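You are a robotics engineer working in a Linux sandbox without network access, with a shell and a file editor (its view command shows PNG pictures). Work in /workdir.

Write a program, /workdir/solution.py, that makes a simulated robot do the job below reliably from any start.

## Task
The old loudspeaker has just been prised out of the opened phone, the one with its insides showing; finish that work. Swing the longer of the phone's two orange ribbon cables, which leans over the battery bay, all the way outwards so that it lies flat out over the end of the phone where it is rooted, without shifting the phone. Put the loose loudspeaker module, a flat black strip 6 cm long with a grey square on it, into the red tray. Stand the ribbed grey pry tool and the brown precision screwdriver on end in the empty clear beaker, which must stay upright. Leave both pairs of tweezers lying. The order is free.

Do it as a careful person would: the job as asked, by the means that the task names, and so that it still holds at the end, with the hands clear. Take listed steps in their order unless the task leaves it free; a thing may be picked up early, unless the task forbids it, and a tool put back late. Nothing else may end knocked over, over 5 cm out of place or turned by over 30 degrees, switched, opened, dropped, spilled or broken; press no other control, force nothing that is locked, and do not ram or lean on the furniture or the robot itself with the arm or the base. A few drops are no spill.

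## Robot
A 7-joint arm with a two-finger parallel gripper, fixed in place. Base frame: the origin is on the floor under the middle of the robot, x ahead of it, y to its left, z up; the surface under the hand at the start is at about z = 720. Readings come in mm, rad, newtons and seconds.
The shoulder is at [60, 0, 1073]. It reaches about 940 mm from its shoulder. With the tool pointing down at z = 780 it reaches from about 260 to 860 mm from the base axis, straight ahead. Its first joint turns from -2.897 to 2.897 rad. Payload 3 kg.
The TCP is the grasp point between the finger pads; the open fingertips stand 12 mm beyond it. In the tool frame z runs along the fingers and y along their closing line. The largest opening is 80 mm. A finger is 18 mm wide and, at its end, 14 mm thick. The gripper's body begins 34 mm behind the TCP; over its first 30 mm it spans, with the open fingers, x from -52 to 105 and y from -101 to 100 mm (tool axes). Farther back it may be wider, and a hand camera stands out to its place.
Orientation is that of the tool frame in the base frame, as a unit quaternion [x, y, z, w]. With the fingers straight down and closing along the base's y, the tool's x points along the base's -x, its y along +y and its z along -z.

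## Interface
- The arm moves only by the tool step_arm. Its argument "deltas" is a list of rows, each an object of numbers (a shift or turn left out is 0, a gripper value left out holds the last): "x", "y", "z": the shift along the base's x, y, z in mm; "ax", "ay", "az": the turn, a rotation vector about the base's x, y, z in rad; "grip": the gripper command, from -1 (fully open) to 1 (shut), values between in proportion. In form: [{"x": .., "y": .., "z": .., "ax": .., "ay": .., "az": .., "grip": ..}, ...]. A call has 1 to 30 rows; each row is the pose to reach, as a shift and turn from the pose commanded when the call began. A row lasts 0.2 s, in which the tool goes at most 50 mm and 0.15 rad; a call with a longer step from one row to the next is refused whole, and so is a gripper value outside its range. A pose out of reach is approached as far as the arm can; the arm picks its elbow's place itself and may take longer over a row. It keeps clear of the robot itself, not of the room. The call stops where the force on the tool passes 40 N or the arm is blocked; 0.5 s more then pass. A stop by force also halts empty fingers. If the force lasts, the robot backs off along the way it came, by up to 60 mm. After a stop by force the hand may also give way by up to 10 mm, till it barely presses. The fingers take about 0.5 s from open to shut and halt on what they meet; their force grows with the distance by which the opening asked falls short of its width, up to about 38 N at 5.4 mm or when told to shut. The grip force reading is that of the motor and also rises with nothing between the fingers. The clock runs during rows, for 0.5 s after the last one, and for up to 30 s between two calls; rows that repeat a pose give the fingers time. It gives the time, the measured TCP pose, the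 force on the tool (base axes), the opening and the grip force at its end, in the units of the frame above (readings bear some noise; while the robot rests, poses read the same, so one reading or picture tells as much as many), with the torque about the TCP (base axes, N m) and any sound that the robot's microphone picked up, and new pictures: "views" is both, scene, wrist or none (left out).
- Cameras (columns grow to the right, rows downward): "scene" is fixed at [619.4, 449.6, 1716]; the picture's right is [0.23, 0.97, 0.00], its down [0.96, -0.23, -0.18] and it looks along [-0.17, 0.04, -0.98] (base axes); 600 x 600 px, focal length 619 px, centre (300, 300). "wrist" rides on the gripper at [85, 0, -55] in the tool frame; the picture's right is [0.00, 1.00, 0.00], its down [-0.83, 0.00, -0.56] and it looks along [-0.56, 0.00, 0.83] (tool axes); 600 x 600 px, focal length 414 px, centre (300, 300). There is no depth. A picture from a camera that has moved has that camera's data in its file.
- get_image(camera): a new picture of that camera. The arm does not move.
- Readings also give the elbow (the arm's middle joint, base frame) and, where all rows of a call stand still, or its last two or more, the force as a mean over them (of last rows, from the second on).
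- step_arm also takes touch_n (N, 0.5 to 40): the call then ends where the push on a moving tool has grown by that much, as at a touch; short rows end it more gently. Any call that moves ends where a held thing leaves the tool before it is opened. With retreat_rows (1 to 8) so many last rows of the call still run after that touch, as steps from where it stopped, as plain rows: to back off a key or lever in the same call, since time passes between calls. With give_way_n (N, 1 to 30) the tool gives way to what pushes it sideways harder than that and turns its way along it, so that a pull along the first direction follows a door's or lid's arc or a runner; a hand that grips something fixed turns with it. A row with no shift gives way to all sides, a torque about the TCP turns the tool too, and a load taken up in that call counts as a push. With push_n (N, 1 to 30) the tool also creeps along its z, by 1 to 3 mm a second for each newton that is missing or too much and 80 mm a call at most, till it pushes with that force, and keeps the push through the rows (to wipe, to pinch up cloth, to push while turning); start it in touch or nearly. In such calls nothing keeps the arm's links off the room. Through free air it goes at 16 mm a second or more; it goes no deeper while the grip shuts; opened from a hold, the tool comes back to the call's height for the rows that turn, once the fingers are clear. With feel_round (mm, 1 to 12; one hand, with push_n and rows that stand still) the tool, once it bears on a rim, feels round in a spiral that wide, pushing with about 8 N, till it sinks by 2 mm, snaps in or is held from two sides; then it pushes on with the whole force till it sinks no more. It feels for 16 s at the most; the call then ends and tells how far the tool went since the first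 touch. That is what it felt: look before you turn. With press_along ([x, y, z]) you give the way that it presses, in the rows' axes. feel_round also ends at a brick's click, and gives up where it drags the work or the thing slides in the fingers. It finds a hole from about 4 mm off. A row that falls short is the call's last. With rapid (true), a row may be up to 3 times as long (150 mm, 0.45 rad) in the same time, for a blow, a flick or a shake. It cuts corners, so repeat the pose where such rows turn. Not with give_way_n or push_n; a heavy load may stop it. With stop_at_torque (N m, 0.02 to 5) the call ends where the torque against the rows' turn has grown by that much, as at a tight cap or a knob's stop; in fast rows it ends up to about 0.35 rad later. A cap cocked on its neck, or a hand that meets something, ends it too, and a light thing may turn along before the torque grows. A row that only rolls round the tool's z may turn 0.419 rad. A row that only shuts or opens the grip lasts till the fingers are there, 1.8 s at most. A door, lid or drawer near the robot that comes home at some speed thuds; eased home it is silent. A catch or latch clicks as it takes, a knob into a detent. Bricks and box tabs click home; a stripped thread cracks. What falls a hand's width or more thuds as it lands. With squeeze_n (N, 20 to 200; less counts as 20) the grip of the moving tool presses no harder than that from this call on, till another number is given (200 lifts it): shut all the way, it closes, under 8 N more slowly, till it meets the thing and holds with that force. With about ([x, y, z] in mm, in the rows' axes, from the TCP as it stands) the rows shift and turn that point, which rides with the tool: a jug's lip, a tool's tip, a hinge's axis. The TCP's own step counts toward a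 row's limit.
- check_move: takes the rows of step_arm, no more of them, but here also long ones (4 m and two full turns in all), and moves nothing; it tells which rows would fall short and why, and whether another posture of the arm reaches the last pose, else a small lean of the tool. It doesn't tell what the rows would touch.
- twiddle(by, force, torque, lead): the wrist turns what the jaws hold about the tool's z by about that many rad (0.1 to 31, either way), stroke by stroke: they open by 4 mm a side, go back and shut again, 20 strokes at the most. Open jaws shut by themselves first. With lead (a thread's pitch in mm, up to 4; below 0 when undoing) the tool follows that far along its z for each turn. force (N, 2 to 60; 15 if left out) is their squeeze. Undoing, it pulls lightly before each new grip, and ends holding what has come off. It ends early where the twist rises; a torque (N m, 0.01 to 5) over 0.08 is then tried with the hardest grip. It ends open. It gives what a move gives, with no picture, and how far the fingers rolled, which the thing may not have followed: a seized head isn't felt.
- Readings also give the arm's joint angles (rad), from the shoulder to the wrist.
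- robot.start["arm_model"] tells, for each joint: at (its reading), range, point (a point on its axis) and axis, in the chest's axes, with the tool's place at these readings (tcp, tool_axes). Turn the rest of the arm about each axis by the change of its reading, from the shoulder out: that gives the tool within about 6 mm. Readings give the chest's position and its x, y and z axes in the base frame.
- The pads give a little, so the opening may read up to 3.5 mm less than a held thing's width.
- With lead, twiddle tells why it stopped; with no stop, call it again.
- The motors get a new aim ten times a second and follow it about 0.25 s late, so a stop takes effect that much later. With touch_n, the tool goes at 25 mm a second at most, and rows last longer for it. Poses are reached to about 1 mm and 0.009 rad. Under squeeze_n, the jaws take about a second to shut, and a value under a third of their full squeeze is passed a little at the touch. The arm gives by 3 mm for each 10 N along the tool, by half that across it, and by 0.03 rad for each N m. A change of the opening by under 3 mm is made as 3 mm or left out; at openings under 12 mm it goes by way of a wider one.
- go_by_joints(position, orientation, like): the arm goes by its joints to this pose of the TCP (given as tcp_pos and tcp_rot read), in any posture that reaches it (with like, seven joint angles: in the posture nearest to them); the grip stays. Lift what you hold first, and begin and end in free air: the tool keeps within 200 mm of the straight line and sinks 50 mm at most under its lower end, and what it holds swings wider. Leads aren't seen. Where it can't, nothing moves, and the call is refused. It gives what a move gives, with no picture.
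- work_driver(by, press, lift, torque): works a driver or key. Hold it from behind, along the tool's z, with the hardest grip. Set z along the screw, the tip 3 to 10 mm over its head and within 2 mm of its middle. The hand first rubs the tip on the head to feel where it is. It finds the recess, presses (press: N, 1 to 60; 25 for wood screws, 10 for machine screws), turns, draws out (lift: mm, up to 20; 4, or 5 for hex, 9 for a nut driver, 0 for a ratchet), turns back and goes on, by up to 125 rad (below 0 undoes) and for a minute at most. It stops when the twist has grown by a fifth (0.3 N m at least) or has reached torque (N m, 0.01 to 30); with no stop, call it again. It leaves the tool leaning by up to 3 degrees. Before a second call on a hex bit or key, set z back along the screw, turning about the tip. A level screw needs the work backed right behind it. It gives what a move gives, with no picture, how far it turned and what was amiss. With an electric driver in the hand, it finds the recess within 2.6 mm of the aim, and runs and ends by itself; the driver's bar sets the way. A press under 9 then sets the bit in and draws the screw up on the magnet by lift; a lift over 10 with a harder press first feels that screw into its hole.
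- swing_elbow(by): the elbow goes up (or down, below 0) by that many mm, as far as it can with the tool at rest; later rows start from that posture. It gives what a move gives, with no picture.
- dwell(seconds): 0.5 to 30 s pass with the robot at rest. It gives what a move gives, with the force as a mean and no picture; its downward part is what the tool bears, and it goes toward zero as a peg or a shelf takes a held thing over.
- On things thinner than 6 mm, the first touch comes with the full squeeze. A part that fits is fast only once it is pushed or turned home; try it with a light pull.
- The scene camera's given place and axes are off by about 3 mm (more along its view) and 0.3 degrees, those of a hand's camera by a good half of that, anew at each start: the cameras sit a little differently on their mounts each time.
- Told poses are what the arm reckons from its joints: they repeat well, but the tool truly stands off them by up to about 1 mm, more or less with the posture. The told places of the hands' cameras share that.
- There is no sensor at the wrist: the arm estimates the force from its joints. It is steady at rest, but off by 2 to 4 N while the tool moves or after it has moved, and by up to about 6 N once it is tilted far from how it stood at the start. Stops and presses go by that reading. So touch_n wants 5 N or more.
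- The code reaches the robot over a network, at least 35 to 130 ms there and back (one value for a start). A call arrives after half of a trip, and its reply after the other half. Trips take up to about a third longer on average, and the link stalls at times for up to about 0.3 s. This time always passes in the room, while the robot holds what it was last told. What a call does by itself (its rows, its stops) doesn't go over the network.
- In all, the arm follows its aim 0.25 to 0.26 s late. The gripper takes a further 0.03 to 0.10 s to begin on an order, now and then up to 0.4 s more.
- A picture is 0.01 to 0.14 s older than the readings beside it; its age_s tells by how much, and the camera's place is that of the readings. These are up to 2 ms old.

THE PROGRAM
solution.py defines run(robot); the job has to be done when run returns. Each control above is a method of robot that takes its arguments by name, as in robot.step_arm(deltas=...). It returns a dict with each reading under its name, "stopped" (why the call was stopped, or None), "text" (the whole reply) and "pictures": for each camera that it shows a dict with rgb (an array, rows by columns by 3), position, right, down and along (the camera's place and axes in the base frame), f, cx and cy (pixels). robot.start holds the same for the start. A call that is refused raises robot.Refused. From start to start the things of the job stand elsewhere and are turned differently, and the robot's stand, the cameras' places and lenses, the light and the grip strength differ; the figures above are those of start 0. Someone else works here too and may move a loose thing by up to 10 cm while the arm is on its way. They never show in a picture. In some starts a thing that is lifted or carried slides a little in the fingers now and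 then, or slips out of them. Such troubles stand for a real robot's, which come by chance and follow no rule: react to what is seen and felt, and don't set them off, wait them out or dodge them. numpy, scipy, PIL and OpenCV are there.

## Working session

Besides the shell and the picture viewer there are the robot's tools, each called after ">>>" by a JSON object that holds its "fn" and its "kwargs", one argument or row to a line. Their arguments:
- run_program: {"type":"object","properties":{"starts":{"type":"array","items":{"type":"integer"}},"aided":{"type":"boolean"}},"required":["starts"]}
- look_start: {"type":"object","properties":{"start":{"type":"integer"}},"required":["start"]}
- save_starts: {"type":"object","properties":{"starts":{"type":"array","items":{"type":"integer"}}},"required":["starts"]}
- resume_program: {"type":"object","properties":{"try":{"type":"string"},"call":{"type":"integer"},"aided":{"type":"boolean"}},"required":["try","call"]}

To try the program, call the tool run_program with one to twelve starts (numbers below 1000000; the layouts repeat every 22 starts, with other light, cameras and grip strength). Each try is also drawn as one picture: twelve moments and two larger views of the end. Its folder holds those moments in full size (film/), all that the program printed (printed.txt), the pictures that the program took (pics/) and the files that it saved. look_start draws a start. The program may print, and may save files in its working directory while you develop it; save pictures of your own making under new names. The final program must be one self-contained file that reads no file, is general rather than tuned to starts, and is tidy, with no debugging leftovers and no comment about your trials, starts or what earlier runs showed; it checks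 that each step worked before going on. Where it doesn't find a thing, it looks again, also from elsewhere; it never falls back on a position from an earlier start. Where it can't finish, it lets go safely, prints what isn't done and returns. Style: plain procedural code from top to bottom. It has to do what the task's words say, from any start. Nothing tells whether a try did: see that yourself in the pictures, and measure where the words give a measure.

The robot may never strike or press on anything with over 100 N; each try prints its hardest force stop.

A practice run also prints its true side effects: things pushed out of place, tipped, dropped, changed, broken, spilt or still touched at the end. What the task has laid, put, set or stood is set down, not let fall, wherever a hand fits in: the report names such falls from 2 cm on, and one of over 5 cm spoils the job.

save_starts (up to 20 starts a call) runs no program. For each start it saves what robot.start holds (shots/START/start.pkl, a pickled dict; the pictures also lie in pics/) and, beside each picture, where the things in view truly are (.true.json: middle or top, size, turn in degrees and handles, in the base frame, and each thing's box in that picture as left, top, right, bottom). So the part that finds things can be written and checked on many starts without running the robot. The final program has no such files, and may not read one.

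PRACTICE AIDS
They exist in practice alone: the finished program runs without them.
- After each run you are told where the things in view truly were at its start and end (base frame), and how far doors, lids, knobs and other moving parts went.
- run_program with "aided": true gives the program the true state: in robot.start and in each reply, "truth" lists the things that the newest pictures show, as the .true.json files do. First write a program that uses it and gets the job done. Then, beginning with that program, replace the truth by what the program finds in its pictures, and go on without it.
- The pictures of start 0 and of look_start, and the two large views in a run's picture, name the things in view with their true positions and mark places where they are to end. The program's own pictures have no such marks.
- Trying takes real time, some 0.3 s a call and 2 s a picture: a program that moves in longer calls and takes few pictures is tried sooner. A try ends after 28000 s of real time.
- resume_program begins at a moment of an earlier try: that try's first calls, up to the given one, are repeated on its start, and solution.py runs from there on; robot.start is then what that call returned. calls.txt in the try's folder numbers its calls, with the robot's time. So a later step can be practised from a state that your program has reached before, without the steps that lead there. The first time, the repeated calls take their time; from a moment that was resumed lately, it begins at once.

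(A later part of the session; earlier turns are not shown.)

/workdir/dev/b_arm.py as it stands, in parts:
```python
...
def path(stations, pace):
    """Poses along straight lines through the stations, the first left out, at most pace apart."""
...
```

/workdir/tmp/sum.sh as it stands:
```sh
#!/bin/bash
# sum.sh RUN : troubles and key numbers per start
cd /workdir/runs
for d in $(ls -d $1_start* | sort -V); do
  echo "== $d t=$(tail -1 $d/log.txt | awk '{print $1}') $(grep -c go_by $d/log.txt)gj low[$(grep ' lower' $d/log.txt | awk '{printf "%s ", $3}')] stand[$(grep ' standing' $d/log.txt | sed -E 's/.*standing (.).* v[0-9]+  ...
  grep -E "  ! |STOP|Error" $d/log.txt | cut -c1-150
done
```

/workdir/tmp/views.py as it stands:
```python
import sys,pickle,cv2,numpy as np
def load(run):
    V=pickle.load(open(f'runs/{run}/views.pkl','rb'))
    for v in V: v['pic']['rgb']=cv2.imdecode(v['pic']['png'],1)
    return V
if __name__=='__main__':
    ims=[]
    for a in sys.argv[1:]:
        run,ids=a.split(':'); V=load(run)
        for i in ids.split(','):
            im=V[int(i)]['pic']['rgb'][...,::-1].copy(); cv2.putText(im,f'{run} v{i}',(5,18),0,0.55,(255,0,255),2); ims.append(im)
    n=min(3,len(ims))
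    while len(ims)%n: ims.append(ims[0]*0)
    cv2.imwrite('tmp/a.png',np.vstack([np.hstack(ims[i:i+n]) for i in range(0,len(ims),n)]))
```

>>> {"fn": "run_program", "kwargs": {
  "starts": [9,12,19,20,21,5],
  "aided": true
}}

```text
start 9: the program ran to its end; ended at 578 s after 212 calls; force stops 0; side effects: none; picture: runs/012_start9/film.png
truly, at the start (base frame, mm): wide orange flat cable middle [545.0, 91.0, 734.0], turned to 158.0 degrees (shut 0.0, open 180.0); old loudspeaker module middle [663.0, 45.0, 722.0], turned -135.0 degrees; red job tray middle [702.0, -323.0, 745.0], turned -117.0 degrees; ribbed pry tool middle [697.0, 272.0, 724.0], turned 126.0 degrees; clear water beaker middle [769.0, 60.0, 778.0], turned -24.0 degrees; precision screwdriver middle [694.0, 216.0, 726.0], turned -82.0 degrees; wide cable plug middle [585.0, 127.0, 764.0], turned to -11.0 degrees (shut -25.0, open 1.0)
truly, at the end (base frame, mm): wide orange flat cable middle [524.0, 64.0, 727.0], turned to 0.8 degrees (shut 0.0, open 180.0); old loudspeaker module middle [703.0, -323.0, 726.0], turned 153.0 degrees; red job tray middle [703.0, -324.0, 745.0], turned -117.0 degrees; ribbed pry tool middle [757.0, -37.0, 793.0], turned 164.0 degrees; clear water beaker middle [752.0, -30.0, 778.0], turned -27.0 degrees; precision screwdriver middle [755.0, -28.0, 773.0], turned -6.0 degrees; swivel cap middle [781.0, -31.0, 825.0], turned to 7.0 degrees (shut 0.0, open 360.0); small steel bracket middle [645.0, 90.0, 720.0], turned -135.0 degrees; white pry card middle [730.0, 137.0, 720.0], turned -135.0 degrees; teal phone middle [831.0, -138.0, 724.0], turned -139.0 degrees; old phone battery lead middle [541.0, 4.0, 723.0], turned to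 -0.1 degrees (shut -10.0, open 170.0); blue flux box middle [817.0, 165.0, 750.0], turned -91.0 degrees; red phone middle [909.0, -60.0, 724.0], turned -127.0 degrees; wide cable middle middle [509.0, 36.0, 726.0], turned to -5.0 degrees (shut -25.0, open 1.0); wide cable plug middle [495.0, 9.0, 725.0], turned to 1.0 degrees (shut -25.0, open 1.0); opened phone middle [551.0, 133.0, 724.0], turned -137.0 degrees
truly, parts that move: wide orange flat cable turns from 0 (shut) to 180 (open) degrees: 158 at the start, 0.8 to 158 on the way, 0.8 at the end; wide cable plug turns from -25 (shut) to 1 (open) degrees: -11 at the start, -25 to 1 on the way, 1 at the end; ports drawer slides from 0 (shut) to 105 (open) mm: 0 at the start, 0 to 0 on the way, 0 at the end; old phone battery pull tab turns from -9 (shut) to 180 (open) degrees: -9 at the start, -9 to -9 on the way, -9 at the end; old phone battery lead turns from -10 (shut) to 170 (open) degrees: -0.1 at the start, -0.1 to -0.1 on the way, -0.1 at the end; brackets drawer slides from 0 (shut) to 105 (open) mm: 0 at the start, 0 to 0 on the way, 0 at the end; cameras drawer slides from 0 (shut) to 105 (open) mm: 0 at the start, 0 to 0 on the way, 0 at the end; wide cable middle turns from -25 (shut) to 1 (open) degrees: -7.1 at the start, -25 to -5 on the way, -5 at the end
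stow_speaker: it slipped out of the fingers
check_speaker: the loudspeaker has not been set down
stand_tool: it found no way there; nothing moved
check_tool: the screwdriver does not stand in the beaker
All done.

start 12: the program ran to its end; ended at 474 s after 191 calls; force stops 1, the hardest at 40 N; side effects: none; picture: runs/012_start12/film.png
truly, at the start (base frame, mm): wide orange flat cable middle [421.0, 350.0, 734.0], turned to 158.0 degrees (shut 0.0, open 180.0); old loudspeaker module middle [537.0, 400.0, 722.0], turned -90.0 degrees; red job tray middle [678.0, 234.0, 745.0], turned -93.0 degrees; ribbed pry tool middle [401.0, 585.0, 724.0], turned 171.0 degrees; clear water beaker middle [632.0, 484.0, 778.0], turned -131.0 degrees; precision screwdriver middle [438.0, 544.0, 726.0], turned -37.0 degrees; ports drawer middle [599.0, 17.0, 839.0], slid to 0.0 (shut 0.0, open 105.0); brackets drawer middle [599.0, 17.0, 788.0], slid to 0.0 (shut 0.0, open 105.0); old phone battery pull tab middle [486.0, 206.0, 722.0], turned to -9.0 degrees (shut -9.0, open 180.0); old phone battery middle [458.0, 234.0, 722.0], turned -136.0 degrees; old phone battery lead middle [480.0, 285.0, 723.0], turned to -0.1 degrees (shut -10.0, open 170.0); small parts cabinet middle [595.0, -70.0, 798.0], turned 90.0 degrees; wide cable plug middle [424.0, 404.0, 764.0], turned to -11.0 degrees (shut -25.0, open 1.0); scrap drawer middle [599.0, 17.0, 737.0], slid to 0.0 (shut 0.0, open 105.0); wide cable middle middle [423.0, 378.0, 747.0], turned to -7.1 degrees (shut -25.0, open 1.0); front camera module middle [480.0, 356.0, 722.0], turned -57.0 degrees
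truly, at the end (base frame, mm): wide orange flat cable middle [426.0, 317.0, 727.0], turned to 0.4 degrees (shut 0.0, open 180.0); old loudspeaker module middle [683.0, 237.0, 726.0], turned 178.0 degrees; red job tray middle [678.0, 234.0, 745.0], turned -93.0 degrees; ribbed pry tool middle [646.0, 463.0, 802.0], turned 159.0 degrees; clear water beaker middle [632.0, 484.0, 778.0], turned -131.0 degrees; precision screwdriver middle [640.0, 480.0, 775.0], turned -28.0 degrees; swivel cap middle [658.0, 471.0, 830.0], turned to 84.2 degrees (shut 0.0, open 360.0); blue flux box middle [561.0, 594.0, 750.0], turned -46.0 degrees; white pry card middle [519.0, 513.0, 720.0], turned -90.0 degrees; small steel bracket middle [492.0, 420.0, 720.0], turned -90.0 degrees; solder paste box middle [528.0, 614.0, 738.0], turned -115.0 degrees; wipes box middle [602.0, 655.0, 761.0], turned -47.0 degrees; front camera module middle [480.0, 356.0, 722.0], turned -57.0 degrees; sim eject pin middle [467.0, 556.0, 720.0], turned -90.0 degrees; clear parts tub middle [560.0, 648.0, 750.0], turned -46.0 degrees; black port tester middle [602.0, 655.0, 736.0], turned -44.0 degrees
truly, parts that move: wide orange flat cable turns from 0 (shut) to 180 (open) degrees: 158 at the start, 0.4 to 158 on the way, 0.4 at the end; ports drawer slides from 0 (shut) to 105 (open) mm: 0 at the start, 0 to 0 on the way, 0 at the end; brackets drawer slides from 0 (shut) to 105 (open) mm: 0 at the start, 0 to 0 on the way, 0 at the end; old phone battery pull tab turns from -9 (shut) to 180 (open) degrees: -9 at the start, -9 to -9 on the way, -9 at the end; old phone battery lead turns from -10 (shut) to 170 (open) degrees: -0.1 at the start, -0.1 to -0.1 on the way, -0.1 at the end; wide cable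 plug turns from -25 (shut) to 1 (open) degrees: -11 at the start, -25 to 1 on the way, 1 at the end; scrap drawer slides from 0 (shut) to 105 (open) mm: 0 at the start, 0 to 0 on the way, 0 at the end; wide cable middle turns from -25 (shut) to 1 (open) degrees: -7.1 at the start, -25 to -4.4 on the way, -4.4 at the end
stow_speaker: it slipped out of the fingers
check_speaker: the loudspeaker has not been set down
stand_tool: the fingers did not close on the screwdriver
check_tool: the screwdriver does not stand in the beaker
All done.

start 19: the program ran to its end; ended at 558 s after 208 calls; force stops 0; side effects: none; picture: runs/012_start19/film.png
truly, at the start (base frame, mm): wide orange flat cable middle [471.0, 350.0, 734.0], turned to 158.0 degrees (shut 0.0, open 180.0); old loudspeaker module middle [587.0, 400.0, 722.0], turned -90.0 degrees; red job tray middle [810.0, 219.0, 745.0], turned -101.0 degrees; ribbed pry tool middle [451.0, 585.0, 724.0], turned 171.0 degrees; clear water beaker middle [676.0, 446.0, 778.0], turned 156.0 degrees; precision screwdriver middle [488.0, 544.0, 726.0], turned -37.0 degrees; old phone battery middle [508.0, 234.0, 722.0], turned -136.0 degrees; wide cable plug middle [474.0, 404.0, 764.0], turned to -11.0 degrees (shut -25.0, open 1.0); wide cable middle middle [473.0, 378.0, 747.0], turned to -7.1 degrees (shut -25.0, open 1.0); short brown flat cable middle [421.0, 356.0, 723.0], turned to -0.0 degrees (shut 0.0, open 100.0); old phone battery pull tab middle [536.0, 206.0, 722.0], turned to -9.0 degrees (shut -9.0, open 180.0); old phone battery lead middle [530.0, 285.0, 723.0], turned to -0.1 degrees (shut -10.0, open 170.0); ports drawer middle [649.0, 17.0, 839.0], slid to 0.0 (shut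 0.0, open 105.0); opened phone middle [446.0, 383.0, 724.0], turned -92.0 degrees
truly, at the end (base frame, mm): wide orange flat cable middle [476.0, 316.0, 727.0], turned to -0.0 degrees (shut 0.0, open 180.0); old loudspeaker module middle [807.0, 193.0, 726.0], turned -11.0 degrees; red job tray middle [810.0, 219.0, 745.0], turned -101.0 degrees; ribbed pry tool middle [679.0, 423.0, 801.0], turned 136.0 degrees; clear water beaker middle [676.0, 446.0, 778.0], turned 156.0 degrees; precision screwdriver middle [688.0, 435.0, 777.0], turned -44.0 degrees; swivel cap middle [697.0, 427.0, 835.0], turned to 7.4 degrees (shut 0.0, open 360.0); small steel bracket middle [542.0, 420.0, 720.0], turned -90.0 degrees; white pry card middle [569.0, 513.0, 720.0], turned -90.0 degrees; blue flux box middle [612.0, 594.0, 750.0], turned -46.0 degrees; solder paste box middle [579.0, 613.0, 738.0], turned -115.0 degrees; sim eject pin middle [517.0, 556.0, 720.0], turned -90.0 degrees; wipes box middle [653.0, 655.0, 761.0], turned -47.0 degrees; old phone battery lead middle [530.0, 285.0, 723.0], turned to -0.1 degrees (shut -10.0, open 170.0); clear parts tub middle [611.0, 648.0, 750.0], turned -46.0 degrees; opened phone middle [446.0, 383.0, 724.0], turned -92.0 degrees
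truly, parts that move: wide orange flat cable turns from 0 (shut) to 180 (open) degrees: 158 at the start, -0 to 158 on the way, -0 at the end; wide cable plug turns from -25 (shut) to 1 (open) degrees: -11 at the start, -25 to 1 on the way, 1 at the end; wide cable middle turns from -25 (shut) to 1 (open) degrees: -7.1 at the start, -25 to -3.7 on the way, -3.7 at the end; short brown flat cable turns from 0 (shut) to 100 (open) degrees: -0 at the start, -0 to -0 on the way, -0 at the end; old phone battery pull tab turns from -9 (shut) to 180 (open) degrees: -9 at the start, -9 to -9 on the way, -9 at the end; old phone battery lead turns from -10 (shut) to 170 (open) degrees: -0.1 at the start, -0.1 to -0.1 on the way, -0.1 at the end; ports drawer slides from 0 (shut) to 105 (open) mm: 0 at the start, 0 to 0 on the way, 0 at the end; brackets drawer slides from 0 (shut) to 105 (open) mm: 0 at the start, 0 to 0 on the way, 0 at the end
stand_tool: it found no way there; nothing moved
check_tool: the screwdriver does not stand in the beaker
stand_tool: it slipped out of the fingers
check_tool: the screwdriver does not stand in the beaker
All done.

start 20: the program ran to its end; ended at 406 s after 151 calls; force stops 0; side effects: none; picture: runs/012_start20/film.png
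truly, at the start (base frame, mm): wide orange flat cable middle [298.0, 369.0, 734.0], turned to 158.0 degrees (shut 0.0, open 180.0); old loudspeaker module middle [344.0, 486.0, 722.0], turned -45.0 degrees; red job tray middle [701.0, 542.0, 745.0], turned -141.0 degrees; ribbed pry tool middle [117.0, 521.0, 724.0], turned -144.0 degrees; clear water beaker middle [287.0, 806.0, 778.0], turned 28.0 degrees; precision screwdriver middle [173.0, 518.0, 726.0], turned 8.0 degrees; ports drawer middle [659.0, 259.0, 839.0], slid to 0.0 (shut 0.0, open 105.0); old phone battery middle [406.0, 313.0, 722.0], turned -90.0 degrees; old phone battery pull tab middle [445.0, 313.0, 722.0], turned to -9.0 degrees (shut -9.0, open 180.0); wide cable plug middle [262.0, 408.0, 764.0], turned to -11.0 degrees (shut -25.0, open 1.0); old phone battery lead middle [385.0, 365.0, 723.0], turned to -0.1 degrees (shut -10.0, open 170.0); wide cable middle middle [279.0, 390.0, 747.0], turned to -7.1 degrees (shut -25.0, open 1.0); brackets drawer middle [659.0, 259.0, 788.0], slid to 0.0 (shut 0.0, open 105.0); short brown flat cable middle [258.0, 337.0, 723.0], turned to -0.0 degrees (shut 0.0, open 100.0); front camera module middle [335.0, 414.0, 722.0], turned -12.0 degrees; cameras drawer middle [720.0, 198.0, 839.0], slid to 0.0 (shut 0.0, open 105.0)
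truly, at the end (base frame, mm): wide orange flat cable middle [325.0, 348.0, 727.0], turned to 1.2 degrees (shut 0.0, open 180.0); old loudspeaker module middle [685.0, 529.0, 726.0], turned -51.0 degrees; red job tray middle [701.0, 542.0, 745.0], turned -141.0 degrees; ribbed pry tool middle [308.0, 809.0, 800.0], turned 145.0 degrees; clear water beaker middle [287.0, 806.0, 778.0], turned 28.0 degrees; precision screwdriver middle [297.0, 800.0, 776.0], turned -27.0 degrees; swivel cap middle [311.0, 792.0, 833.0], turned to 8.1 degrees (shut 0.0, open 360.0); wipes box middle [210.0, 712.0, 761.0], turned -2.0 degrees; black port tester middle [209.0, 712.0, 736.0], turned 1.0 degrees; alcohol pump dish middle [130.0, 859.0, 805.0], slid to -0.0 (shut 0.0, open 4.0); stickers box middle [163.0, 718.0, 754.0], turned 0.0 degrees; clear parts tub middle [185.0, 678.0, 750.0], turned -1.0 degrees; blue flux box middle [224.0, 640.0, 750.0], turned -1.0 degrees; black circuit board middle [343.0, 859.0, 721.0], turned -53.0 degrees; alcohol dispenser middle [130.0, 859.0, 759.0], turned 135.0 degrees; solder paste box middle [187.0, 631.0, 738.0], turned -70.0 degrees
truly, parts that move: wide orange flat cable turns from 0 (shut) to 180 (open) degrees: 158 at the start, 1.2 to 158 on the way, 1.2 at the end; ports drawer slides from 0 (shut) to 105 (open) mm: 0 at the start, 0 to 0 on the way, 0 at the end; old phone battery pull tab turns from -9 (shut) to 180 (open) degrees: -9 at the start, -9 to -9 on the way, -9 at the end; wide cable plug turns from -25 (shut) to 1 (open) degrees: -11 at the start, -24.7 to 1 on the way, 1 at the end; old phone battery lead turns from -10 (shut) to 170 (open) degrees: -0.1 at the start, -0.1 to -0.1 on the way, -0.1 at the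 end; wide cable middle turns from -25 (shut) to 1 (open) degrees: -7.1 at the start, -25 to -5.6 on the way, -5.6 at the end; brackets drawer slides from 0 (shut) to 105 (open) mm: 0 at the start, 0 to 0 on the way, 0 at the end; short brown flat cable turns from 0 (shut) to 100 (open) degrees: -0 at the start, -0 to -0 on the way, -0 at the end
All done.

start 21: the program ran to its end; ended at 393 s after 145 calls; force stops 0; side effects: none; picture: runs/012_start21/film.png
truly, at the start (base frame, mm): wide orange flat cable middle [471.0, 500.0, 734.0], turned to 158.0 degrees (shut 0.0, open 180.0); old loudspeaker module middle [587.0, 550.0, 722.0], turned -90.0 degrees; red job tray middle [758.0, 351.0, 745.0], turned 96.0 degrees; ribbed pry tool middle [451.0, 735.0, 724.0], turned 171.0 degrees; clear water beaker middle [680.0, 574.0, 778.0], turned -17.0 degrees; precision screwdriver middle [489.0, 694.0, 726.0], turned -37.0 degrees; short brown flat cable middle [421.0, 506.0, 723.0], turned to -0.0 degrees (shut 0.0, open 100.0); wide cable plug middle [474.0, 553.0, 764.0], turned to -11.0 degrees (shut -25.0, open 1.0); wide cable middle middle [473.0, 528.0, 747.0], turned to -7.1 degrees (shut -25.0, open 1.0); opened phone middle [446.0, 533.0, 724.0], turned -92.0 degrees
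truly, at the end (base frame, mm): wide orange flat cable middle [476.0, 467.0, 727.0], turned to 0.3 degrees (shut 0.0, open 180.0); old loudspeaker module middle [759.0, 328.0, 726.0], turned 6.0 degrees; red job tray middle [758.0, 351.0, 745.0], turned 96.0 degrees; ribbed pry tool middle [673.0, 577.0, 793.0], turned -51.0 degrees; clear water beaker middle [680.0, 574.0, 778.0], turned -17.0 degrees; precision screwdriver middle [695.0, 571.0, 777.0], turned -21.0 degrees; swivel cap middle [707.0, 566.0, 834.0], turned to 9.0 degrees (shut 0.0, open 360.0); small steel bracket middle [542.0, 570.0, 720.0], turned -90.0 degrees; white pry card middle [569.0, 663.0, 720.0], turned -90.0 degrees; blue flux box middle [611.0, 744.0, 750.0], turned -46.0 degrees; old phone battery lead middle [530.0, 435.0, 723.0], turned to -0.1 degrees (shut -10.0, open 170.0); sim eject pin middle [517.0, 706.0, 720.0], turned -90.0 degrees; solder paste box middle [579.0, 763.0, 738.0], turned -115.0 degrees; opened phone middle [446.0, 534.0, 724.0], turned -92.0 degrees; teal phone middle [835.0, 540.0, 724.0], turned -94.0 degrees; wipes box middle [652.0, 805.0, 761.0], turned -47.0 degrees
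truly, parts that move: wide orange flat cable turns from 0 (shut) to 180 (open) degrees: 158 at the start, 0.3 to 158 on the way, 0.3 at the end; short brown flat cable turns from 0 (shut) to 100 (open) degrees: -0 at the start, -0 to -0 on the way, -0 at the end; wide cable plug turns from -25 (shut) to 1 (open) degrees: -11 at the start, -24.9 to -7.1 on the way, -7.1 at the end; wide cable middle turns from -25 (shut) to 1 (open) degrees: -7.1 at the start, -25 to -0.2 on the way, -0.2 at the end; ports drawer slides from 0 (shut) to 105 (open) mm: 0 at the start, 0 to 0 on the way, 0 at the end; old phone battery pull tab turns from -9 (shut) to 180 (open) degrees: -9 at the start, -9 to -9 on the way, -9 at the end; cameras drawer slides from 0 (shut) to 105 (open) mm: 0 at the start, 0 to 0 on the way, 0 at the end; brackets drawer slides from 0 (shut) to 105 (open) mm: 0 at the start, 0 to 0 on the way, 0 at the end
All done.

start 5: the program ran to its end; ended at 571 s after 217 calls; force stops 0; side effects: none; picture: runs/012_start5/film.png
truly, at the start (base frame, mm): wide orange flat cable middle [371.0, 450.0, 734.0], turned to 158.0 degrees (shut 0.0, open 180.0); old loudspeaker module middle [487.0, 500.0, 722.0], turned -90.0 degrees; red job tray middle [585.0, 330.0, 745.0], turned -90.0 degrees; ribbed pry tool middle [351.0, 685.0, 724.0], turned 171.0 degrees; clear water beaker middle [516.0, 551.0, 778.0], turned -178.0 degrees; precision screwdriver middle [388.0, 644.0, 726.0], turned -37.0 degrees; wide cable plug middle [374.0, 504.0, 764.0], turned to -11.0 degrees (shut -25.0, open 1.0); wide cable middle middle [373.0, 478.0, 747.0], turned to -7.1 degrees (shut -25.0, open 1.0); short brown flat cable middle [321.0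, 456.0, 723.0], turned to -0.0 degrees (shut 0.0, open 100.0); opened phone middle [346.0, 483.0, 724.0], turned -92.0 degrees; old phone battery middle [408.0, 334.0, 722.0], turned -136.0 degrees; old phone battery lead middle [430.0, 385.0, 723.0], turned to -0.1 degrees (shut -10.0, open 170.0)
truly, at the end (base frame, mm): wide orange flat cable middle [376.0, 416.0, 727.0], turned to 1.0 degrees (shut 0.0, open 180.0); old loudspeaker module middle [585.0, 330.0, 726.0], turned -30.0 degrees; red job tray middle [585.0, 330.0, 745.0], turned -90.0 degrees; ribbed pry tool middle [523.0, 551.0, 793.0], turned 180.0 degrees; clear water beaker middle [517.0, 552.0, 778.0], turned -178.0 degrees; precision screwdriver middle [521.0, 541.0, 776.0], turned -66.0 degrees; swivel cap middle [528.0, 526.0, 833.0], turned to 25.2 degrees (shut 0.0, open 360.0); small steel bracket middle [442.0, 520.0, 720.0], turned -90.0 degrees; white pry card middle [469.0, 613.0, 720.0], turned -90.0 degrees; front camera module middle [430.0, 456.0, 722.0], turned -57.0 degrees; blue flux box middle [511.0, 694.0, 750.0], turned -46.0 degrees; opened phone middle [346.0, 484.0, 724.0], turned -92.0 degrees; sim eject pin middle [417.0, 656.0, 720.0], turned -90.0 degrees; wide cable middle middle [384.0, 386.0, 728.0], turned to -1.1 degrees (shut -25.0, open 1.0); solder paste box middle [478.0, 714.0, 738.0], turned -115.0 degrees; fine tweezer leaf middle [335.0, 618.0, 724.0], turned to 8.2 degrees (shut 0.0, open 8.0)
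truly, parts that move: wide orange flat cable turns from 0 (shut) to 180 (open) degrees: 158 at the start, 1 to 158 on the way, 1 at the end; wide cable plug turns from -25 (shut) to 1 (open) degrees: -11 at the start, -25 to -7.5 on the way, -7.5 at the end; wide cable middle turns from -25 (shut) to 1 (open) degrees: -7.1 at the start, -25 to -1.1 on the way, -1.1 at the end; short brown flat cable turns from 0 (shut) to 100 (open) degrees: -0 at the start, -0 to -0 on the way, -0 at the end; old phone battery lead turns from -10 (shut) to 170 (open) degrees: -0.1 at the start, -0.1 to -0.1 on the way, -0.1 at the end; old phone battery pull tab turns from -9 (shut) to 180 (open) degrees: -9 at the start, -9 to -9 on the way, -9 at the end; ports drawer slides from 0 (shut) to 105 (open) mm: 0 at the start, 0 to 0 on the way, 0 at the end; brackets drawer slides from 0 (shut) to 105 (open) mm: 0 at the start, 0 to 0 on the way, 0 at the end
stow_speaker: it slipped out of the fingers
check_speaker: the loudspeaker has not been set down
stand_tool: it slipped out of the fingers
check_tool: the pry tool does not stand in the beaker
All done.
```

```bash
cd /workdir && tmp/sum.sh 012; echo; grep -B7 -A3 "no way there" runs/012_start9/log.txt runs/012_start19/log.txt -h | cut -c1-190; echo; grep -B7 -A9 "! stand_tool" runs/012_start12/log.txt | cut -c1-170
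```

```text
== 012_start5 t=569 1gj low[0.2 0.2 0.7 0.3 2.4 0.2 0.7 0.2 0.4 0.5 0.6 0.1 0.3 1.7 ] stand[s0.72 p0.08 p0.17 p0.31 p0.22 p0.38 p0.31 p0.57 s0.72 p0.76 ] ceil[175 70 175 ] walls[0.94 0.89 ] cab[-1.5/1.0 -1.5/1.0 ] All done.
  154   STOP stopped in row 5: the held thing left the tool; the commanded pose is now the measured one [322.2 367.3 877. ] 0.0 [-2.3, 0.2, 0.2]
  154   ! stow_speaker it slipped out of the fingers
  156   ! check_speaker the loudspeaker has not been set down
  455   STOP stopped in row 4: the held thing left the tool; the commanded pose is now the measured one [262.  518.8 868.3] 0.0 [-0.7, -1.2, -0.8]
  455   ! stand_tool it slipped out of the fingers
  478   ! check_tool the pry tool does not stand in the beaker
== 012_start9 t=576 2gj low[0.3 lower 1.4 0.0 0.5 0.3 0.2 0.3 0.2 0.4 -0.1 3.6 0.3 1.5 ] stand[s0.15 s0.23 s0.21 s0.32 s0.50 p0.73 s0.62 p0.66 ] ceil[175 175 ] walls[0.88 0.98 ] cab[-2.0/0.8 -2.5/0.8 ] All done.
  117   STOP stopped in row 6: the held thing left the tool; the commanded pose is now the measured one [ 712.8 -301.9  742. ] 0.0 [0.4, -0.2, 0.6]
  117   ! lower it slipped out of the fingers
  117   ! stow_speaker it slipped out of the fingers
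  120   ! check_speaker the loudspeaker has not been set down
  358   ! check_tool the screwdriver does not stand in the beaker
== 012_start12 t=472 1gj low[0.4 0.3 0.4 0.1 0.2 -0.1 0.2 -0.1 0.4 0.6 0.2 0.4 ] stand[s0.18 s0.15 s0.31 s0.31 s0.62 p0.69 s0.71 p0.67 ] ceil[35 175 ] walls[0.94 0.93 ] cab[-1.5/0.4 -1.5/0.4 ] All done.
   93   STOP stopped in row 3: the held thing left the tool; the commanded pose is now the measured one [560.4 372.8 908.4] 0.0 [-1.8, 1.6, -1.0]
   93   ! stow_speaker it slipped out of the fingers
   95   ! check_speaker the loudspeaker has not been set down
  237   STOP stopped in row 8: the force on the tool passed its limit at 40 N (the readings are from after the stop); the commanded pose is now the me
  239   ! stand_tool the fingers did not close on the screwdriver
  268   ! check_tool the screwdriver does not stand in the beaker
== 012_start19 t=555 2gj low[0.4 0.8 0.4 0.0 0.2 0.0 0.2 0.4 -0.6 0.6 -0.1 0.1 1.6 ] stand[s0.15 s0.17 s0.21 s0.26 s0.15 s0.18 s0.19 s0.25 s0.55 p0.71 s0.54 p0.67 ] ceil[35 175 ] walls[0.93 0.94 ] cab[-2.0/-0.0 -2.0/-0.0 ] All done.
  273   ! check_tool the screwdriver does not stand in the beaker
  310   STOP stopped in row 5: the held thing left the tool; the commanded pose is now the measured one [363.5 477.1 761.2] 0.0 [-0.4, -3.0, -3.9]
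  310   ! stand_tool it slipped out of the fingers
  339   ! check_tool the screwdriver does not stand in the beaker
== 012_start20 t=404 2gj low[0.1 -2.4 0.3 -0.1 -0.3 1.2 0.0 0.1 -0.1 -6.2 ] stand[s0.56 p0.67 s0.62 p0.70 ] ceil[35 175 ] walls[0.84 0.86 ] cab[-2.0/1.2 -2.5/1.2 ] All done.
== 012_start21 t=391 0gj low[0.7 0.8 0.4 0.2 0.1 0.3 0.3 -0.2 0.3 3.4 ] stand[s0.61 p0.71 s0.48 p0.82 ] ceil[35 175 ] walls[0.91 0.68 ] cab[-1.0/0.3 -1.0/0.3 ] All done.


  217     truth precision screwdriver ([307.0, 516.0, 726.0], -83.0, 1, None) [719.0, 734.0]
  217   search screwdriver v17 wrist 0.57 [304.6 513. ] 98 err [-2.3 -2.7]
  217   plan 0.1 [99.  99.  99.  99.  13.7] z [ -9  70 -71] roll 0.00 [313.7 473.  734.9] {'opening': 23.0, 'final': 1.0}
  232   confirm screwdriver v18 0.60 [-0.5  2.2] 0.001 err [-2.1 -1.2]
  237   STOP stopped in row 8: the force on the tool passed its limit at 40 N (the readings are from after the stop); the commanded pose is now the measured one [311.6 47
  237   lower -0.1 touch [0.9, 0.1, 0.2]
  239   grip 0.0 -> 0.0 25.4
  239   ! stand_tool the fingers did not close on the screwdriver
  240   grip 22.0 -> 22.0 0.1
  242 free_hand done cpu 54
  248     truth precision screwdriver ([275.0, 430.0, 726.0], -64.0, 83, None) [719.0, 734.0]
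  248   search beaker v19 wrist 0.93 [629.2 485.2] 0 err [ 2.8 -1.2]
  248   standing screwdriver v19 0.18 [24.7 20.1] [-10.3  32.8]
  258   standing screwdriver v20 0.15 [  0.1 -25. ] [ 16.6 -30. ]
  262   standing screwdriver v21 0.31 [-30.   -5.1] [-28.9 -17.1]
  268   standing screwdriver v22 0.31 [ 9.8 30. ] [-8.2 24.7]
  268   ! check_tool the screwdriver does not stand in the beaker
```

```bash
cd /workdir && grep -h go_by runs/011_*/log.txt runs/012_*/log.txt | cut -c1-170; grep -n "STOP" runs/012_start12/log.txt | tail -1; grep -n -E " 23[0-9]\.[0-9]" runs/012_start12/calls.txt | cut -c1-220; head -3 runs/012_start12/calls.txt | cut -c1-200; grep -B4 -A6 " lower -6.2\| lower -2.4" runs/012_start20/log.txt | cut -c1-170
```

```text
  479   go_by_joints [-0.2  0.4  0.8  1.9 -0.1  1.2 -2.5] [ 0.5  0.3  0.   2.   0.2  1.1 -2.7] [528.9 299.4 968.9] [529.1 299.6 969.6]
  308   go_by_joints [ 0.   0.2  1.1  2.5  0.2  0.  -0.6] [ 1.2  0.2  0.1  2.4  1.2  0.1 -1.4] [300.4 492.2 950.4] [300.2 492.7 950.3]
  352   go_by_joints [ 0.5  0.2  0.8  2.4  0.3  0.1 -0.7] [ 1.3  0.3  0.1  2.3  1.1  0.2 -1.3] [209.1 568.9 950.7] [209.6 568.5 950.1]
  353   go_by_joints [ 1.4  1.1 -0.8  0.6 -0.3  1.5  1.6] [ 1.2  1.1 -0.   0.7 -0.9  1.6  1.8] [ 513.6  649.1 1068. ] [ 513.5  648.8 1068.4]
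  388   go_by_joints [-0.2  0.7  1.2  1.9 -0.5  1.2 -1.9] [ 0.8  0.4  0.   1.9  0.2  1.1 -2.4] [429.7 452.3 969.5] [429.7 453.  969.6]
  441   go_by_joints [0.7 1.2 0.1 0.5 0.1 1.2 1.3] [ 0.9  1.  -0.   0.8 -0.7  1.4  1.6] [684.3 574.7 999.8] [ 638.4  572.6 1070.1]
  476   go_by_joints [-0.2  0.8  1.2  1.6 -0.6  1.4 -2.2] [ 0.7  0.5  0.   1.7  0.2  1.2 -2.6] [525.5 410.7 969.3] [525.3 411.1 969.6]
  459   go_by_joints [-0.5  0.5  1.1  1.9 -0.3  1.2 -2.3] [ 0.5  0.3  0.   2.   0.2  1.1 -2.7] [528.5 299.8 969.2] [529.  300.1 969.6]
  224   go_by_joints [ 0.8  1.1 -0.4  0.5 -0.   1.7  1.9] [ 0.9  1.1 -0.5  0.6 -0.1  1.7  2. ] [666.4 449.6 998.5] [ 678.2  442.4 1035.4]
  542   go_by_joints [-0.3  0.6  0.9  1.8 -0.3  1.3 -2.3] [ 0.5  0.4  0.   1.8  0.2  1.2 -2.6] [579.3 294.  969.6] [580.3 294.2 969.6]
  162   go_by_joints [ 0.5  0.1  0.8  2.4  0.1  0.5 -2.1] [ 1.3  0.2  0.   2.4  0.2  0.4 -2.2] [201.9 518.8 953.8] [201.4 519.9 952. ]
  388   go_by_joints [-0.1  0.4  1.   2.  -0.3  1.3 -2.8] [ 0.9  0.3  0.   2.   0.   1.1 -3.1] [408.7 405.1 969. ] [408.6 405.6 969.6]
  300   go_by_joints [ 0.3  0.7  0.9  2.1 -1.1 -0.1 -2.8] [ 0.4  0.7  0.8  2.2 -0.4 -0.2 -3.5] [246.2 631.9 950. ] [246.1 631.8 949.9]
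  302   go_by_joints [ 0.   1.1  0.3  0.4 -0.5  2.1 -3.5] [-0.2  1.2  0.8  0.6 -1.   2.1 -3.5] [ 741.8   -8.7 1005.9] [ 746.5  -32.4 1036.1]
  562   go_by_joints [-1.   0.2  1.   2.1  0.   1.1 -2.3] [-0.1  0.2  0.   2.2  0.3  1.  -2.5] [573.9 -23.6 969.5] [574.9 -23.5 969.6]
69:  237   STOP stopped in row 8: the force on the tool passed its limit at 40 N (the readings are from after the stop); the commanded pose is now the measured one [311.6 472.2 734.8] 21.6 [0.9, 0.1, 0.2]
89:89 231.5 s step_arm
90:90 231.5 s get_image
91:91 232.5 s step_arm
92:92 235.3 s step_arm
93:93 237.4 s step_arm
94:94 238.2 s step_arm
95:95 239.3 s step_arm
1 2.6 s step_arm
2 2.6 s get_image
3 10.6 s step_arm
   94   confirm loudspeaker v8 0.76 [-2.3 -0.8] 0.004 err [0.8 0.5]
  101   lower 0.1 touch [1.4, 1.9, 2.4]
  103   grip 0.0 -> 19.7 34.0
  104   plan 1.7 [99.   8.8 96.2 85.7 99. ] z [ 11   9 -99] roll 0.00 [683.5 526.8 739.4] {'opening': 33.0}
  123   lower -2.4 touch [-0.2, 0.5, 1.6]
  125   grip 32.7 -> 32.9 0.0
  127 stow_speaker done cpu 29
  134     truth old loudspeaker module ([685.0, 529.0, 726.0], -51.0, 0, None) [724.0, 727.0]
  134   search red tray v9 wrist 0.98 [702.4 543.3] 309 err [ 0.1 -2. ]
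  134   search loudspeaker v9 wrist 0.93 [685.3 529.4] 39 err [-0.5 -0.1]
  134 check_speaker done cpu 30
--
  347   grip 0.0 -> 8.2 33.8
  348   plan 0.9 [ 7.9 99.  56.5  8.5 99. ] z [ 63  17 -76] roll -0.00 [281.3 819.6 858.3] {'drop': 0.0, 'opening': 20.0}
  362     truth ribbed pry tool ([293.0, 823.0, 933.0], -176.0, 85, None) [853.0, 1013.0]
  362   walls v22 0.86
  367   lower -6.2 free [-0.7, 1.5, 1.7]
  369   grip 20.0 -> 20.2 0.1
  370 stand_tool done cpu 68
  375     truth precision screwdriver ([297.0, 800.0, 776.0], -27.0, 78, None) [722.0, 831.0]
  375     truth ribbed pry tool ([308.0, 809.0, 800.0], 145.0, 78, None) [722.0, 878.0]
  375   search beaker v23 wrist 0.77 [287.3 806.7] 0 err [-0.3 -0.7]
  375   standing pry tool v23 0.67 [ 5.4 14.7] [36.  -7.1]
```

```bash
cd /workdir && cp solution.py tmp/solution_keep.py && cat > solution.py <<'EOF'
import numpy as np, cv2
def run(robot):
    log=open('log.txt','w')
    def show(r,k):
        t=[t for t in r.get('truth') or [] if t['name']=='precision screwdriver']
        print(k,r['clock'],r['tcp_pos'],r['opening'],r['ft_force'],r['stopped'],[(a['centre'],a.get('yaw')) for a in t],file=log,flush=True)
    show(robot.start,-1)
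    r=robot.get_image(camera='wrist'); show(r,0)
    for k in range(7):
        r=robot.step_arm(deltas=[{'z':-1.0}],views='wrist'); show(r,k+1)
EOF
```

```text
(no output)
```

>>> {"fn": "resume_program", "kwargs": {
  "try": "012_start12",
  "call": 92,
  "aided": true
}}

```text
start 12: the program crashed; ended at 235 s after 1 calls; force stops 0; side effects: none; picture: runs/013_start12/film.png
truly, at the start (base frame, mm): wide orange flat cable middle [421.0, 350.0, 734.0], turned to 158.0 degrees (shut 0.0, open 180.0); old loudspeaker module middle [537.0, 400.0, 722.0], turned -90.0 degrees; red job tray middle [678.0, 234.0, 745.0], turned -93.0 degrees; ribbed pry tool middle [401.0, 585.0, 724.0], turned 171.0 degrees; clear water beaker middle [632.0, 484.0, 778.0], turned -131.0 degrees; precision screwdriver middle [438.0, 544.0, 726.0], turned -37.0 degrees; ports drawer middle [599.0, 17.0, 839.0], slid to 0.0 (shut 0.0, open 105.0); brackets drawer middle [599.0, 17.0, 788.0], slid to 0.0 (shut 0.0, open 105.0); old phone battery pull tab middle [486.0, 206.0, 722.0], turned to -9.0 degrees (shut -9.0, open 180.0); old phone battery middle [458.0, 234.0, 722.0], turned -136.0 degrees; old phone battery lead middle [480.0, 285.0, 723.0], turned to -0.1 degrees (shut -10.0, open 170.0); small parts cabinet middle [595.0, -70.0, 798.0], turned 90.0 degrees; wide cable plug middle [424.0, 404.0, 764.0], turned to -11.0 degrees (shut -25.0, open 1.0); scrap drawer middle [599.0, 17.0, 737.0], slid to 0.0 (shut 0.0, open 105.0); wide cable middle middle [423.0, 378.0, 747.0], turned to -7.1 degrees (shut -25.0, open 1.0); front camera module middle [480.0, 356.0, 722.0], turned -57.0 degrees
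truly, at the end (base frame, mm): wide orange flat cable middle [426.0, 317.0, 727.0], turned to 0.4 degrees (shut 0.0, open 180.0); old loudspeaker module middle [683.0, 237.0, 726.0], turned 178.0 degrees; red job tray middle [678.0, 234.0, 745.0], turned -93.0 degrees; ribbed pry tool middle [401.0, 585.0, 724.0], turned 171.0 degrees; clear water beaker middle [632.0, 484.0, 778.0], turned -131.0 degrees; precision screwdriver middle [275.0, 430.0, 726.0], turned -64.0 degrees; fine tweezer leaf middle [385.0, 518.0, 724.0], turned to 8.2 degrees (shut 0.0, open 8.0); fine tweezers middle [393.0, 525.0, 724.0], turned 1.0 degrees; opened phone middle [396.0, 384.0, 724.0], turned -92.0 degrees; perforated tweezer leaf middle [391.0, 557.0, 726.0], turned to 1.7 degrees (shut 0.0, open 2.0); perforated tweezers middle [383.0, 562.0, 723.0], turned 147.0 degrees; short brown flat cable middle [371.0, 357.0, 723.0], turned to -0.0 degrees (shut 0.0, open 100.0); sim eject pin middle [467.0, 556.0, 720.0], turned -90.0 degrees; small steel bracket middle [492.0, 420.0, 720.0], turned -90.0 degrees; old blue toothbrush middle [397.0, 654.0, 727.0], turned -90.0 degrees; front camera module middle [480.0, 356.0, 722.0], turned -57.0 degrees
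truly, parts that move: wide orange flat cable turns from 0 (shut) to 180 (open) degrees: 158 at the start, 0.4 to 158 on the way, 0.4 at the end; ports drawer slides from 0 (shut) to 105 (open) mm: 0 at the start, 0 to 0 on the way, 0 at the end; brackets drawer slides from 0 (shut) to 105 (open) mm: 0 at the start, 0 to 0 on the way, 0 at the end; old phone battery pull tab turns from -9 (shut) to 180 (open) degrees: -9 at the start, -9 to -9 on the way, -9 at the end; old phone battery lead turns from -10 (shut) to 170 (open) degrees: -0.1 at the start, -0.1 to -0.1 on the way, -0.1 at the end; wide cable plug turns from -25 (shut) to 1 (open) degrees: -11 at the start, -25 to 1 on the way, 1 at the end; scrap drawer slides from 0 (shut) to 105 (open) mm: 0 at the start, 0 to 0 on the way, 0 at the end; wide cable middle turns from -25 (shut) to 1 (open) degrees: -7.1 at the start, -25 to -4.4 on the way, -4.4 at the end
Traceback (most recent call last):
  File "solution.py", line 8, in run
    r=robot.get_image(camera='wrist'); show(r,0)
                                       ~~~~^^^^^
  File "solution.py", line 6, in show
    print(k,r['clock'],r['tcp_pos'],r['opening'],r['ft_force'],r['stopped'],[(a['centre'],a.get('yaw')) for a in t],file=log,flush=True)
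            ~^^^^^^^^^
KeyError: 'clock'
```

```bash
cd /workdir && cat > solution.py <<'EOF'
import numpy as np, cv2
def run(robot):
    log=open('log.txt','w')
    def show(r,k):
        t=[t for t in r.get('truth') or [] if t['name']=='precision screwdriver']
        print(k,r.get('clock'),r.get('tcp_pos'),r.get('opening'),r.get('ft_force'),r.get('stopped'),[(a['centre'],a.get('yaw')) for a in t],file=log,flush=True)
    show(robot.start,-1)
    r=robot.get_image(camera='wrist'); show(r,0)
    for k in range(10):
        r=robot.step_arm(deltas=[{'z':-5.3}],views='wrist'); show(r,k+1)
EOF
```

```text
(no output)
```

>>> {"fn": "resume_program", "kwargs": {
  "try": "012_start12",
  "call": 91,
  "aided": true
}}

```text
start 12: the program ran to its end; ended at 240 s after 11 calls; force stops 0; side effects: none; picture: runs/014_start12/film.png
truly, at the start (base frame, mm): wide orange flat cable middle [421.0, 350.0, 734.0], turned to 158.0 degrees (shut 0.0, open 180.0); old loudspeaker module middle [537.0, 400.0, 722.0], turned -90.0 degrees; red job tray middle [678.0, 234.0, 745.0], turned -93.0 degrees; ribbed pry tool middle [401.0, 585.0, 724.0], turned 171.0 degrees; clear water beaker middle [632.0, 484.0, 778.0], turned -131.0 degrees; precision screwdriver middle [438.0, 544.0, 726.0], turned -37.0 degrees; ports drawer middle [599.0, 17.0, 839.0], slid to 0.0 (shut 0.0, open 105.0); brackets drawer middle [599.0, 17.0, 788.0], slid to 0.0 (shut 0.0, open 105.0); old phone battery pull tab middle [486.0, 206.0, 722.0], turned to -9.0 degrees (shut -9.0, open 180.0); old phone battery middle [458.0, 234.0, 722.0], turned -136.0 degrees; old phone battery lead middle [480.0, 285.0, 723.0], turned to -0.1 degrees (shut -10.0, open 170.0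); small parts cabinet middle [595.0, -70.0, 798.0], turned 90.0 degrees; wide cable plug middle [424.0, 404.0, 764.0], turned to -11.0 degrees (shut -25.0, open 1.0); scrap drawer middle [599.0, 17.0, 737.0], slid to 0.0 (shut 0.0, open 105.0); wide cable middle middle [423.0, 378.0, 747.0], turned to -7.1 degrees (shut -25.0, open 1.0); front camera module middle [480.0, 356.0, 722.0], turned -57.0 degrees
truly, at the end (base frame, mm): wide orange flat cable middle [426.0, 317.0, 727.0], turned to 0.4 degrees (shut 0.0, open 180.0); old loudspeaker module middle [683.0, 237.0, 726.0], turned 178.0 degrees; red job tray middle [678.0, 234.0, 745.0], turned -93.0 degrees; ribbed pry tool middle [401.0, 585.0, 724.0], turned 171.0 degrees; clear water beaker middle [632.0, 484.0, 778.0], turned -131.0 degrees; precision screwdriver middle [275.0, 430.0, 726.0], turned -64.0 degrees; fine tweezer leaf middle [385.0, 518.0, 724.0], turned to 8.2 degrees (shut 0.0, open 8.0); fine tweezers middle [393.0, 525.0, 724.0], turned 1.0 degrees; perforated tweezer leaf middle [391.0, 557.0, 726.0], turned to 1.7 degrees (shut 0.0, open 2.0); opened phone middle [396.0, 384.0, 724.0], turned -92.0 degrees; perforated tweezers middle [383.0, 562.0, 723.0], turned 147.0 degrees; short brown flat cable middle [371.0, 357.0, 723.0], turned to -0.0 degrees (shut 0.0, open 100.0); sim eject pin middle [467.0, 556.0, 720.0], turned -90.0 degrees; small steel bracket middle [492.0, 420.0, 720.0], turned -90.0 degrees; old blue toothbrush middle [397.0, 654.0, 727.0], turned -90.0 degrees; front camera module middle [480.0, 356.0, 722.0], turned -57.0 degrees
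truly, parts that move: wide orange flat cable turns from 0 (shut) to 180 (open) degrees: 158 at the start, 0.4 to 158 on the way, 0.4 at the end; ports drawer slides from 0 (shut) to 105 (open) mm: 0 at the start, 0 to 0 on the way, 0 at the end; brackets drawer slides from 0 (shut) to 105 (open) mm: 0 at the start, 0 to 0 on the way, 0 at the end; old phone battery pull tab turns from -9 (shut) to 180 (open) degrees: -9 at the start, -9 to -9 on the way, -9 at the end; old phone battery lead turns from -10 (shut) to 170 (open) degrees: -0.1 at the start, -0.1 to -0.1 on the way, -0.1 at the end; wide cable plug turns from -25 (shut) to 1 (open) degrees: -11 at the start, -25 to 1 on the way, 1 at the end; scrap drawer slides from 0 (shut) to 105 (open) mm: 0 at the start, 0 to 0 on the way, 0 at the end; wide cable middle turns from -25 (shut) to 1 (open) degrees: -7.1 at the start, -25 to -4.4 on the way, -4.4 at the end
```

```bash
cd /workdir && cat runs/014_start12/log.txt
```

```text
-1 232.5 [311.9, 472.3, 795.1] 21.6 [0.1, 0.2, -0.5] None [([307.0, 516.0, 726.0], -83.0)]
0 None None None None None [([307.0, 516.0, 726.0], -83.0)]
1 233.4 [311.5, 472.3, 789.6] 21.6 [1.0, -1.3, -0.6] None [([299.0, 492.0, 726.0], -80.0)]
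2 234.1 [311.3, 472.4, 784.1] 21.6 [0.7, -0.3, 0.2] None [([275.0, 430.0, 726.0], -64.0)]
3 234.9 [311.2, 472.3, 778.4] 21.6 [1.2, 0.0, -0.4] None [([275.0, 430.0, 726.0], -64.0)]
4 235.7 [311.5, 472.6, 773.7] 21.6 [0.5, -0.2, -0.8] None [([275.0, 430.0, 726.0], -64.0)]
5 236.5 [311.4, 472.6, 768.0] 21.6 [1.0, 0.9, -0.8] None [([275.0, 430.0, 726.0], -64.0)]
6 237.2 [311.4, 472.4, 762.8] 21.6 [0.9, 0.6, -0.2] None [([275.0, 430.0, 726.0], -64.0)]
7 238.0 [311.3, 472.5, 757.2] 21.6 [1.4, 0.5, 0.0] None [([275.0, 430.0, 726.0], -64.0)]
8 238.8 [311.6, 472.6, 752.5] 21.6 [0.6, 1.0, -0.4] None [([275.0, 430.0, 726.0], -64.0)]
9 239.6 [311.4, 472.5, 746.9] 21.6 [0.5, -0.7, 0.0] None [([275.0, 430.0, 726.0], -64.0)]
10 240.3 [311.5, 472.5, 741.5] 21.6 [0.6, -0.5, -0.6] None [([275.0, 430.0, 726.0], -64.0)]
```

```bash
cd /workdir && cp tmp/solution_keep.py solution.py; for s in 20 21 12; do grep -B2 -A1 "  walls" runs/012_start$s/log.txt | cut -c1-150; done; python3 - <<'EOF'
import sys; sys.path.insert(0,'tmp')
from views import load
V=load('012_start20'); v=V[22]; print(v['place'],v['clock'],[t for t in v['truth'] if 'pry tool' in t['name']])
EOF
python3 tmp/views.py 012_start20:22,23 012_start21:22
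```

```text
  227   plan 6.9 [ 6.1 99.  38.1  1.4 99. ] z [ 57  15 -81] roll -0.00 [292.6 807.5 834.5] {'drop': 11.0, 'opening': 20.0}
  240     truth precision screwdriver ([293.0, 809.0, 834.0], 14.0, 82, None) [779.0, 889.0]
  240   walls v15 0.84
  244   lower 1.2 free [-1.5, 3.3, 0.8]
--
  348   plan 0.9 [ 7.9 99.  56.5  8.5 99. ] z [ 63  17 -76] roll -0.00 [281.3 819.6 858.3] {'drop': 0.0, 'opening': 20.0}
  362     truth ribbed pry tool ([293.0, 823.0, 933.0], -176.0, 85, None) [853.0, 1013.0]
  362   walls v22 0.86
  367   lower -6.2 free [-0.7, 1.5, 1.7]
  207   plan 6.6 [ 6.6 95.4 99.  41.9 99. ] z [ 50 -14 -85] roll 0.00 [683.5 574.5 833.8] {'drop': 11.0, 'opening': 20.0}
  228     truth precision screwdriver ([688.0, 574.0, 832.0], -23.0, 86, None) [777.0, 887.0]
  228   walls v15 0.91
  232   lower 0.3 free [0.7, 0.1, 0.1]
--
  334   plan 0.9 [ 7.9 99.  96.2 49.9 99. ] z [ 56 -33 -76] roll 0.00 [667.8 564.  859.2] {'drop': 0.0, 'opening': 20.0}
  357     truth ribbed pry tool ([683.0, 556.0, 846.0], -32.0, 94, None) [766.0, 926.0]
  357   walls v22 0.68
  361   lower 3.4 touch [2.1, 0.3, 1.6]
  303   plan 6.4 [ 6.7 99.  47.9  7.9 99. ] z [ 45 -26 -85] roll -0.00 [633.4 483.  833.6] {'drop': 11.0, 'opening': 20.0}
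  316     truth precision screwdriver ([632.0, 484.0, 833.0], -32.0, 88, None) [779.0, 888.0]
  316   walls v26 0.94
  321   lower -0.1 free [-2.9, 2.1, -1.4]
--
  422   plan 4.1 [ 8.1 99.  57.7 18.9 99. ] z [ 56 -32 -76] roll 0.00 [620.4 473.3 858.5] {'drop': 8.0, 'opening': 20.0}
  436     truth ribbed pry tool ([630.0, 468.0, 855.0], 94.0, 90, None) [775.0, 935.0]
  436   walls v33 0.93
  440   lower 0.4 free [-1.7, 2.7, -2.8]
[281.1 819.8 903.6] 362.0 [{'name': 'ribbed pry tool', 'centre': [293.0, 823.0, 933.0], 'size': [160.0, 9.0, 9.0], 'yaw': -176.0, 'tilt': 85, 'foot_top_z': [853.0, 1013.0]}]
```

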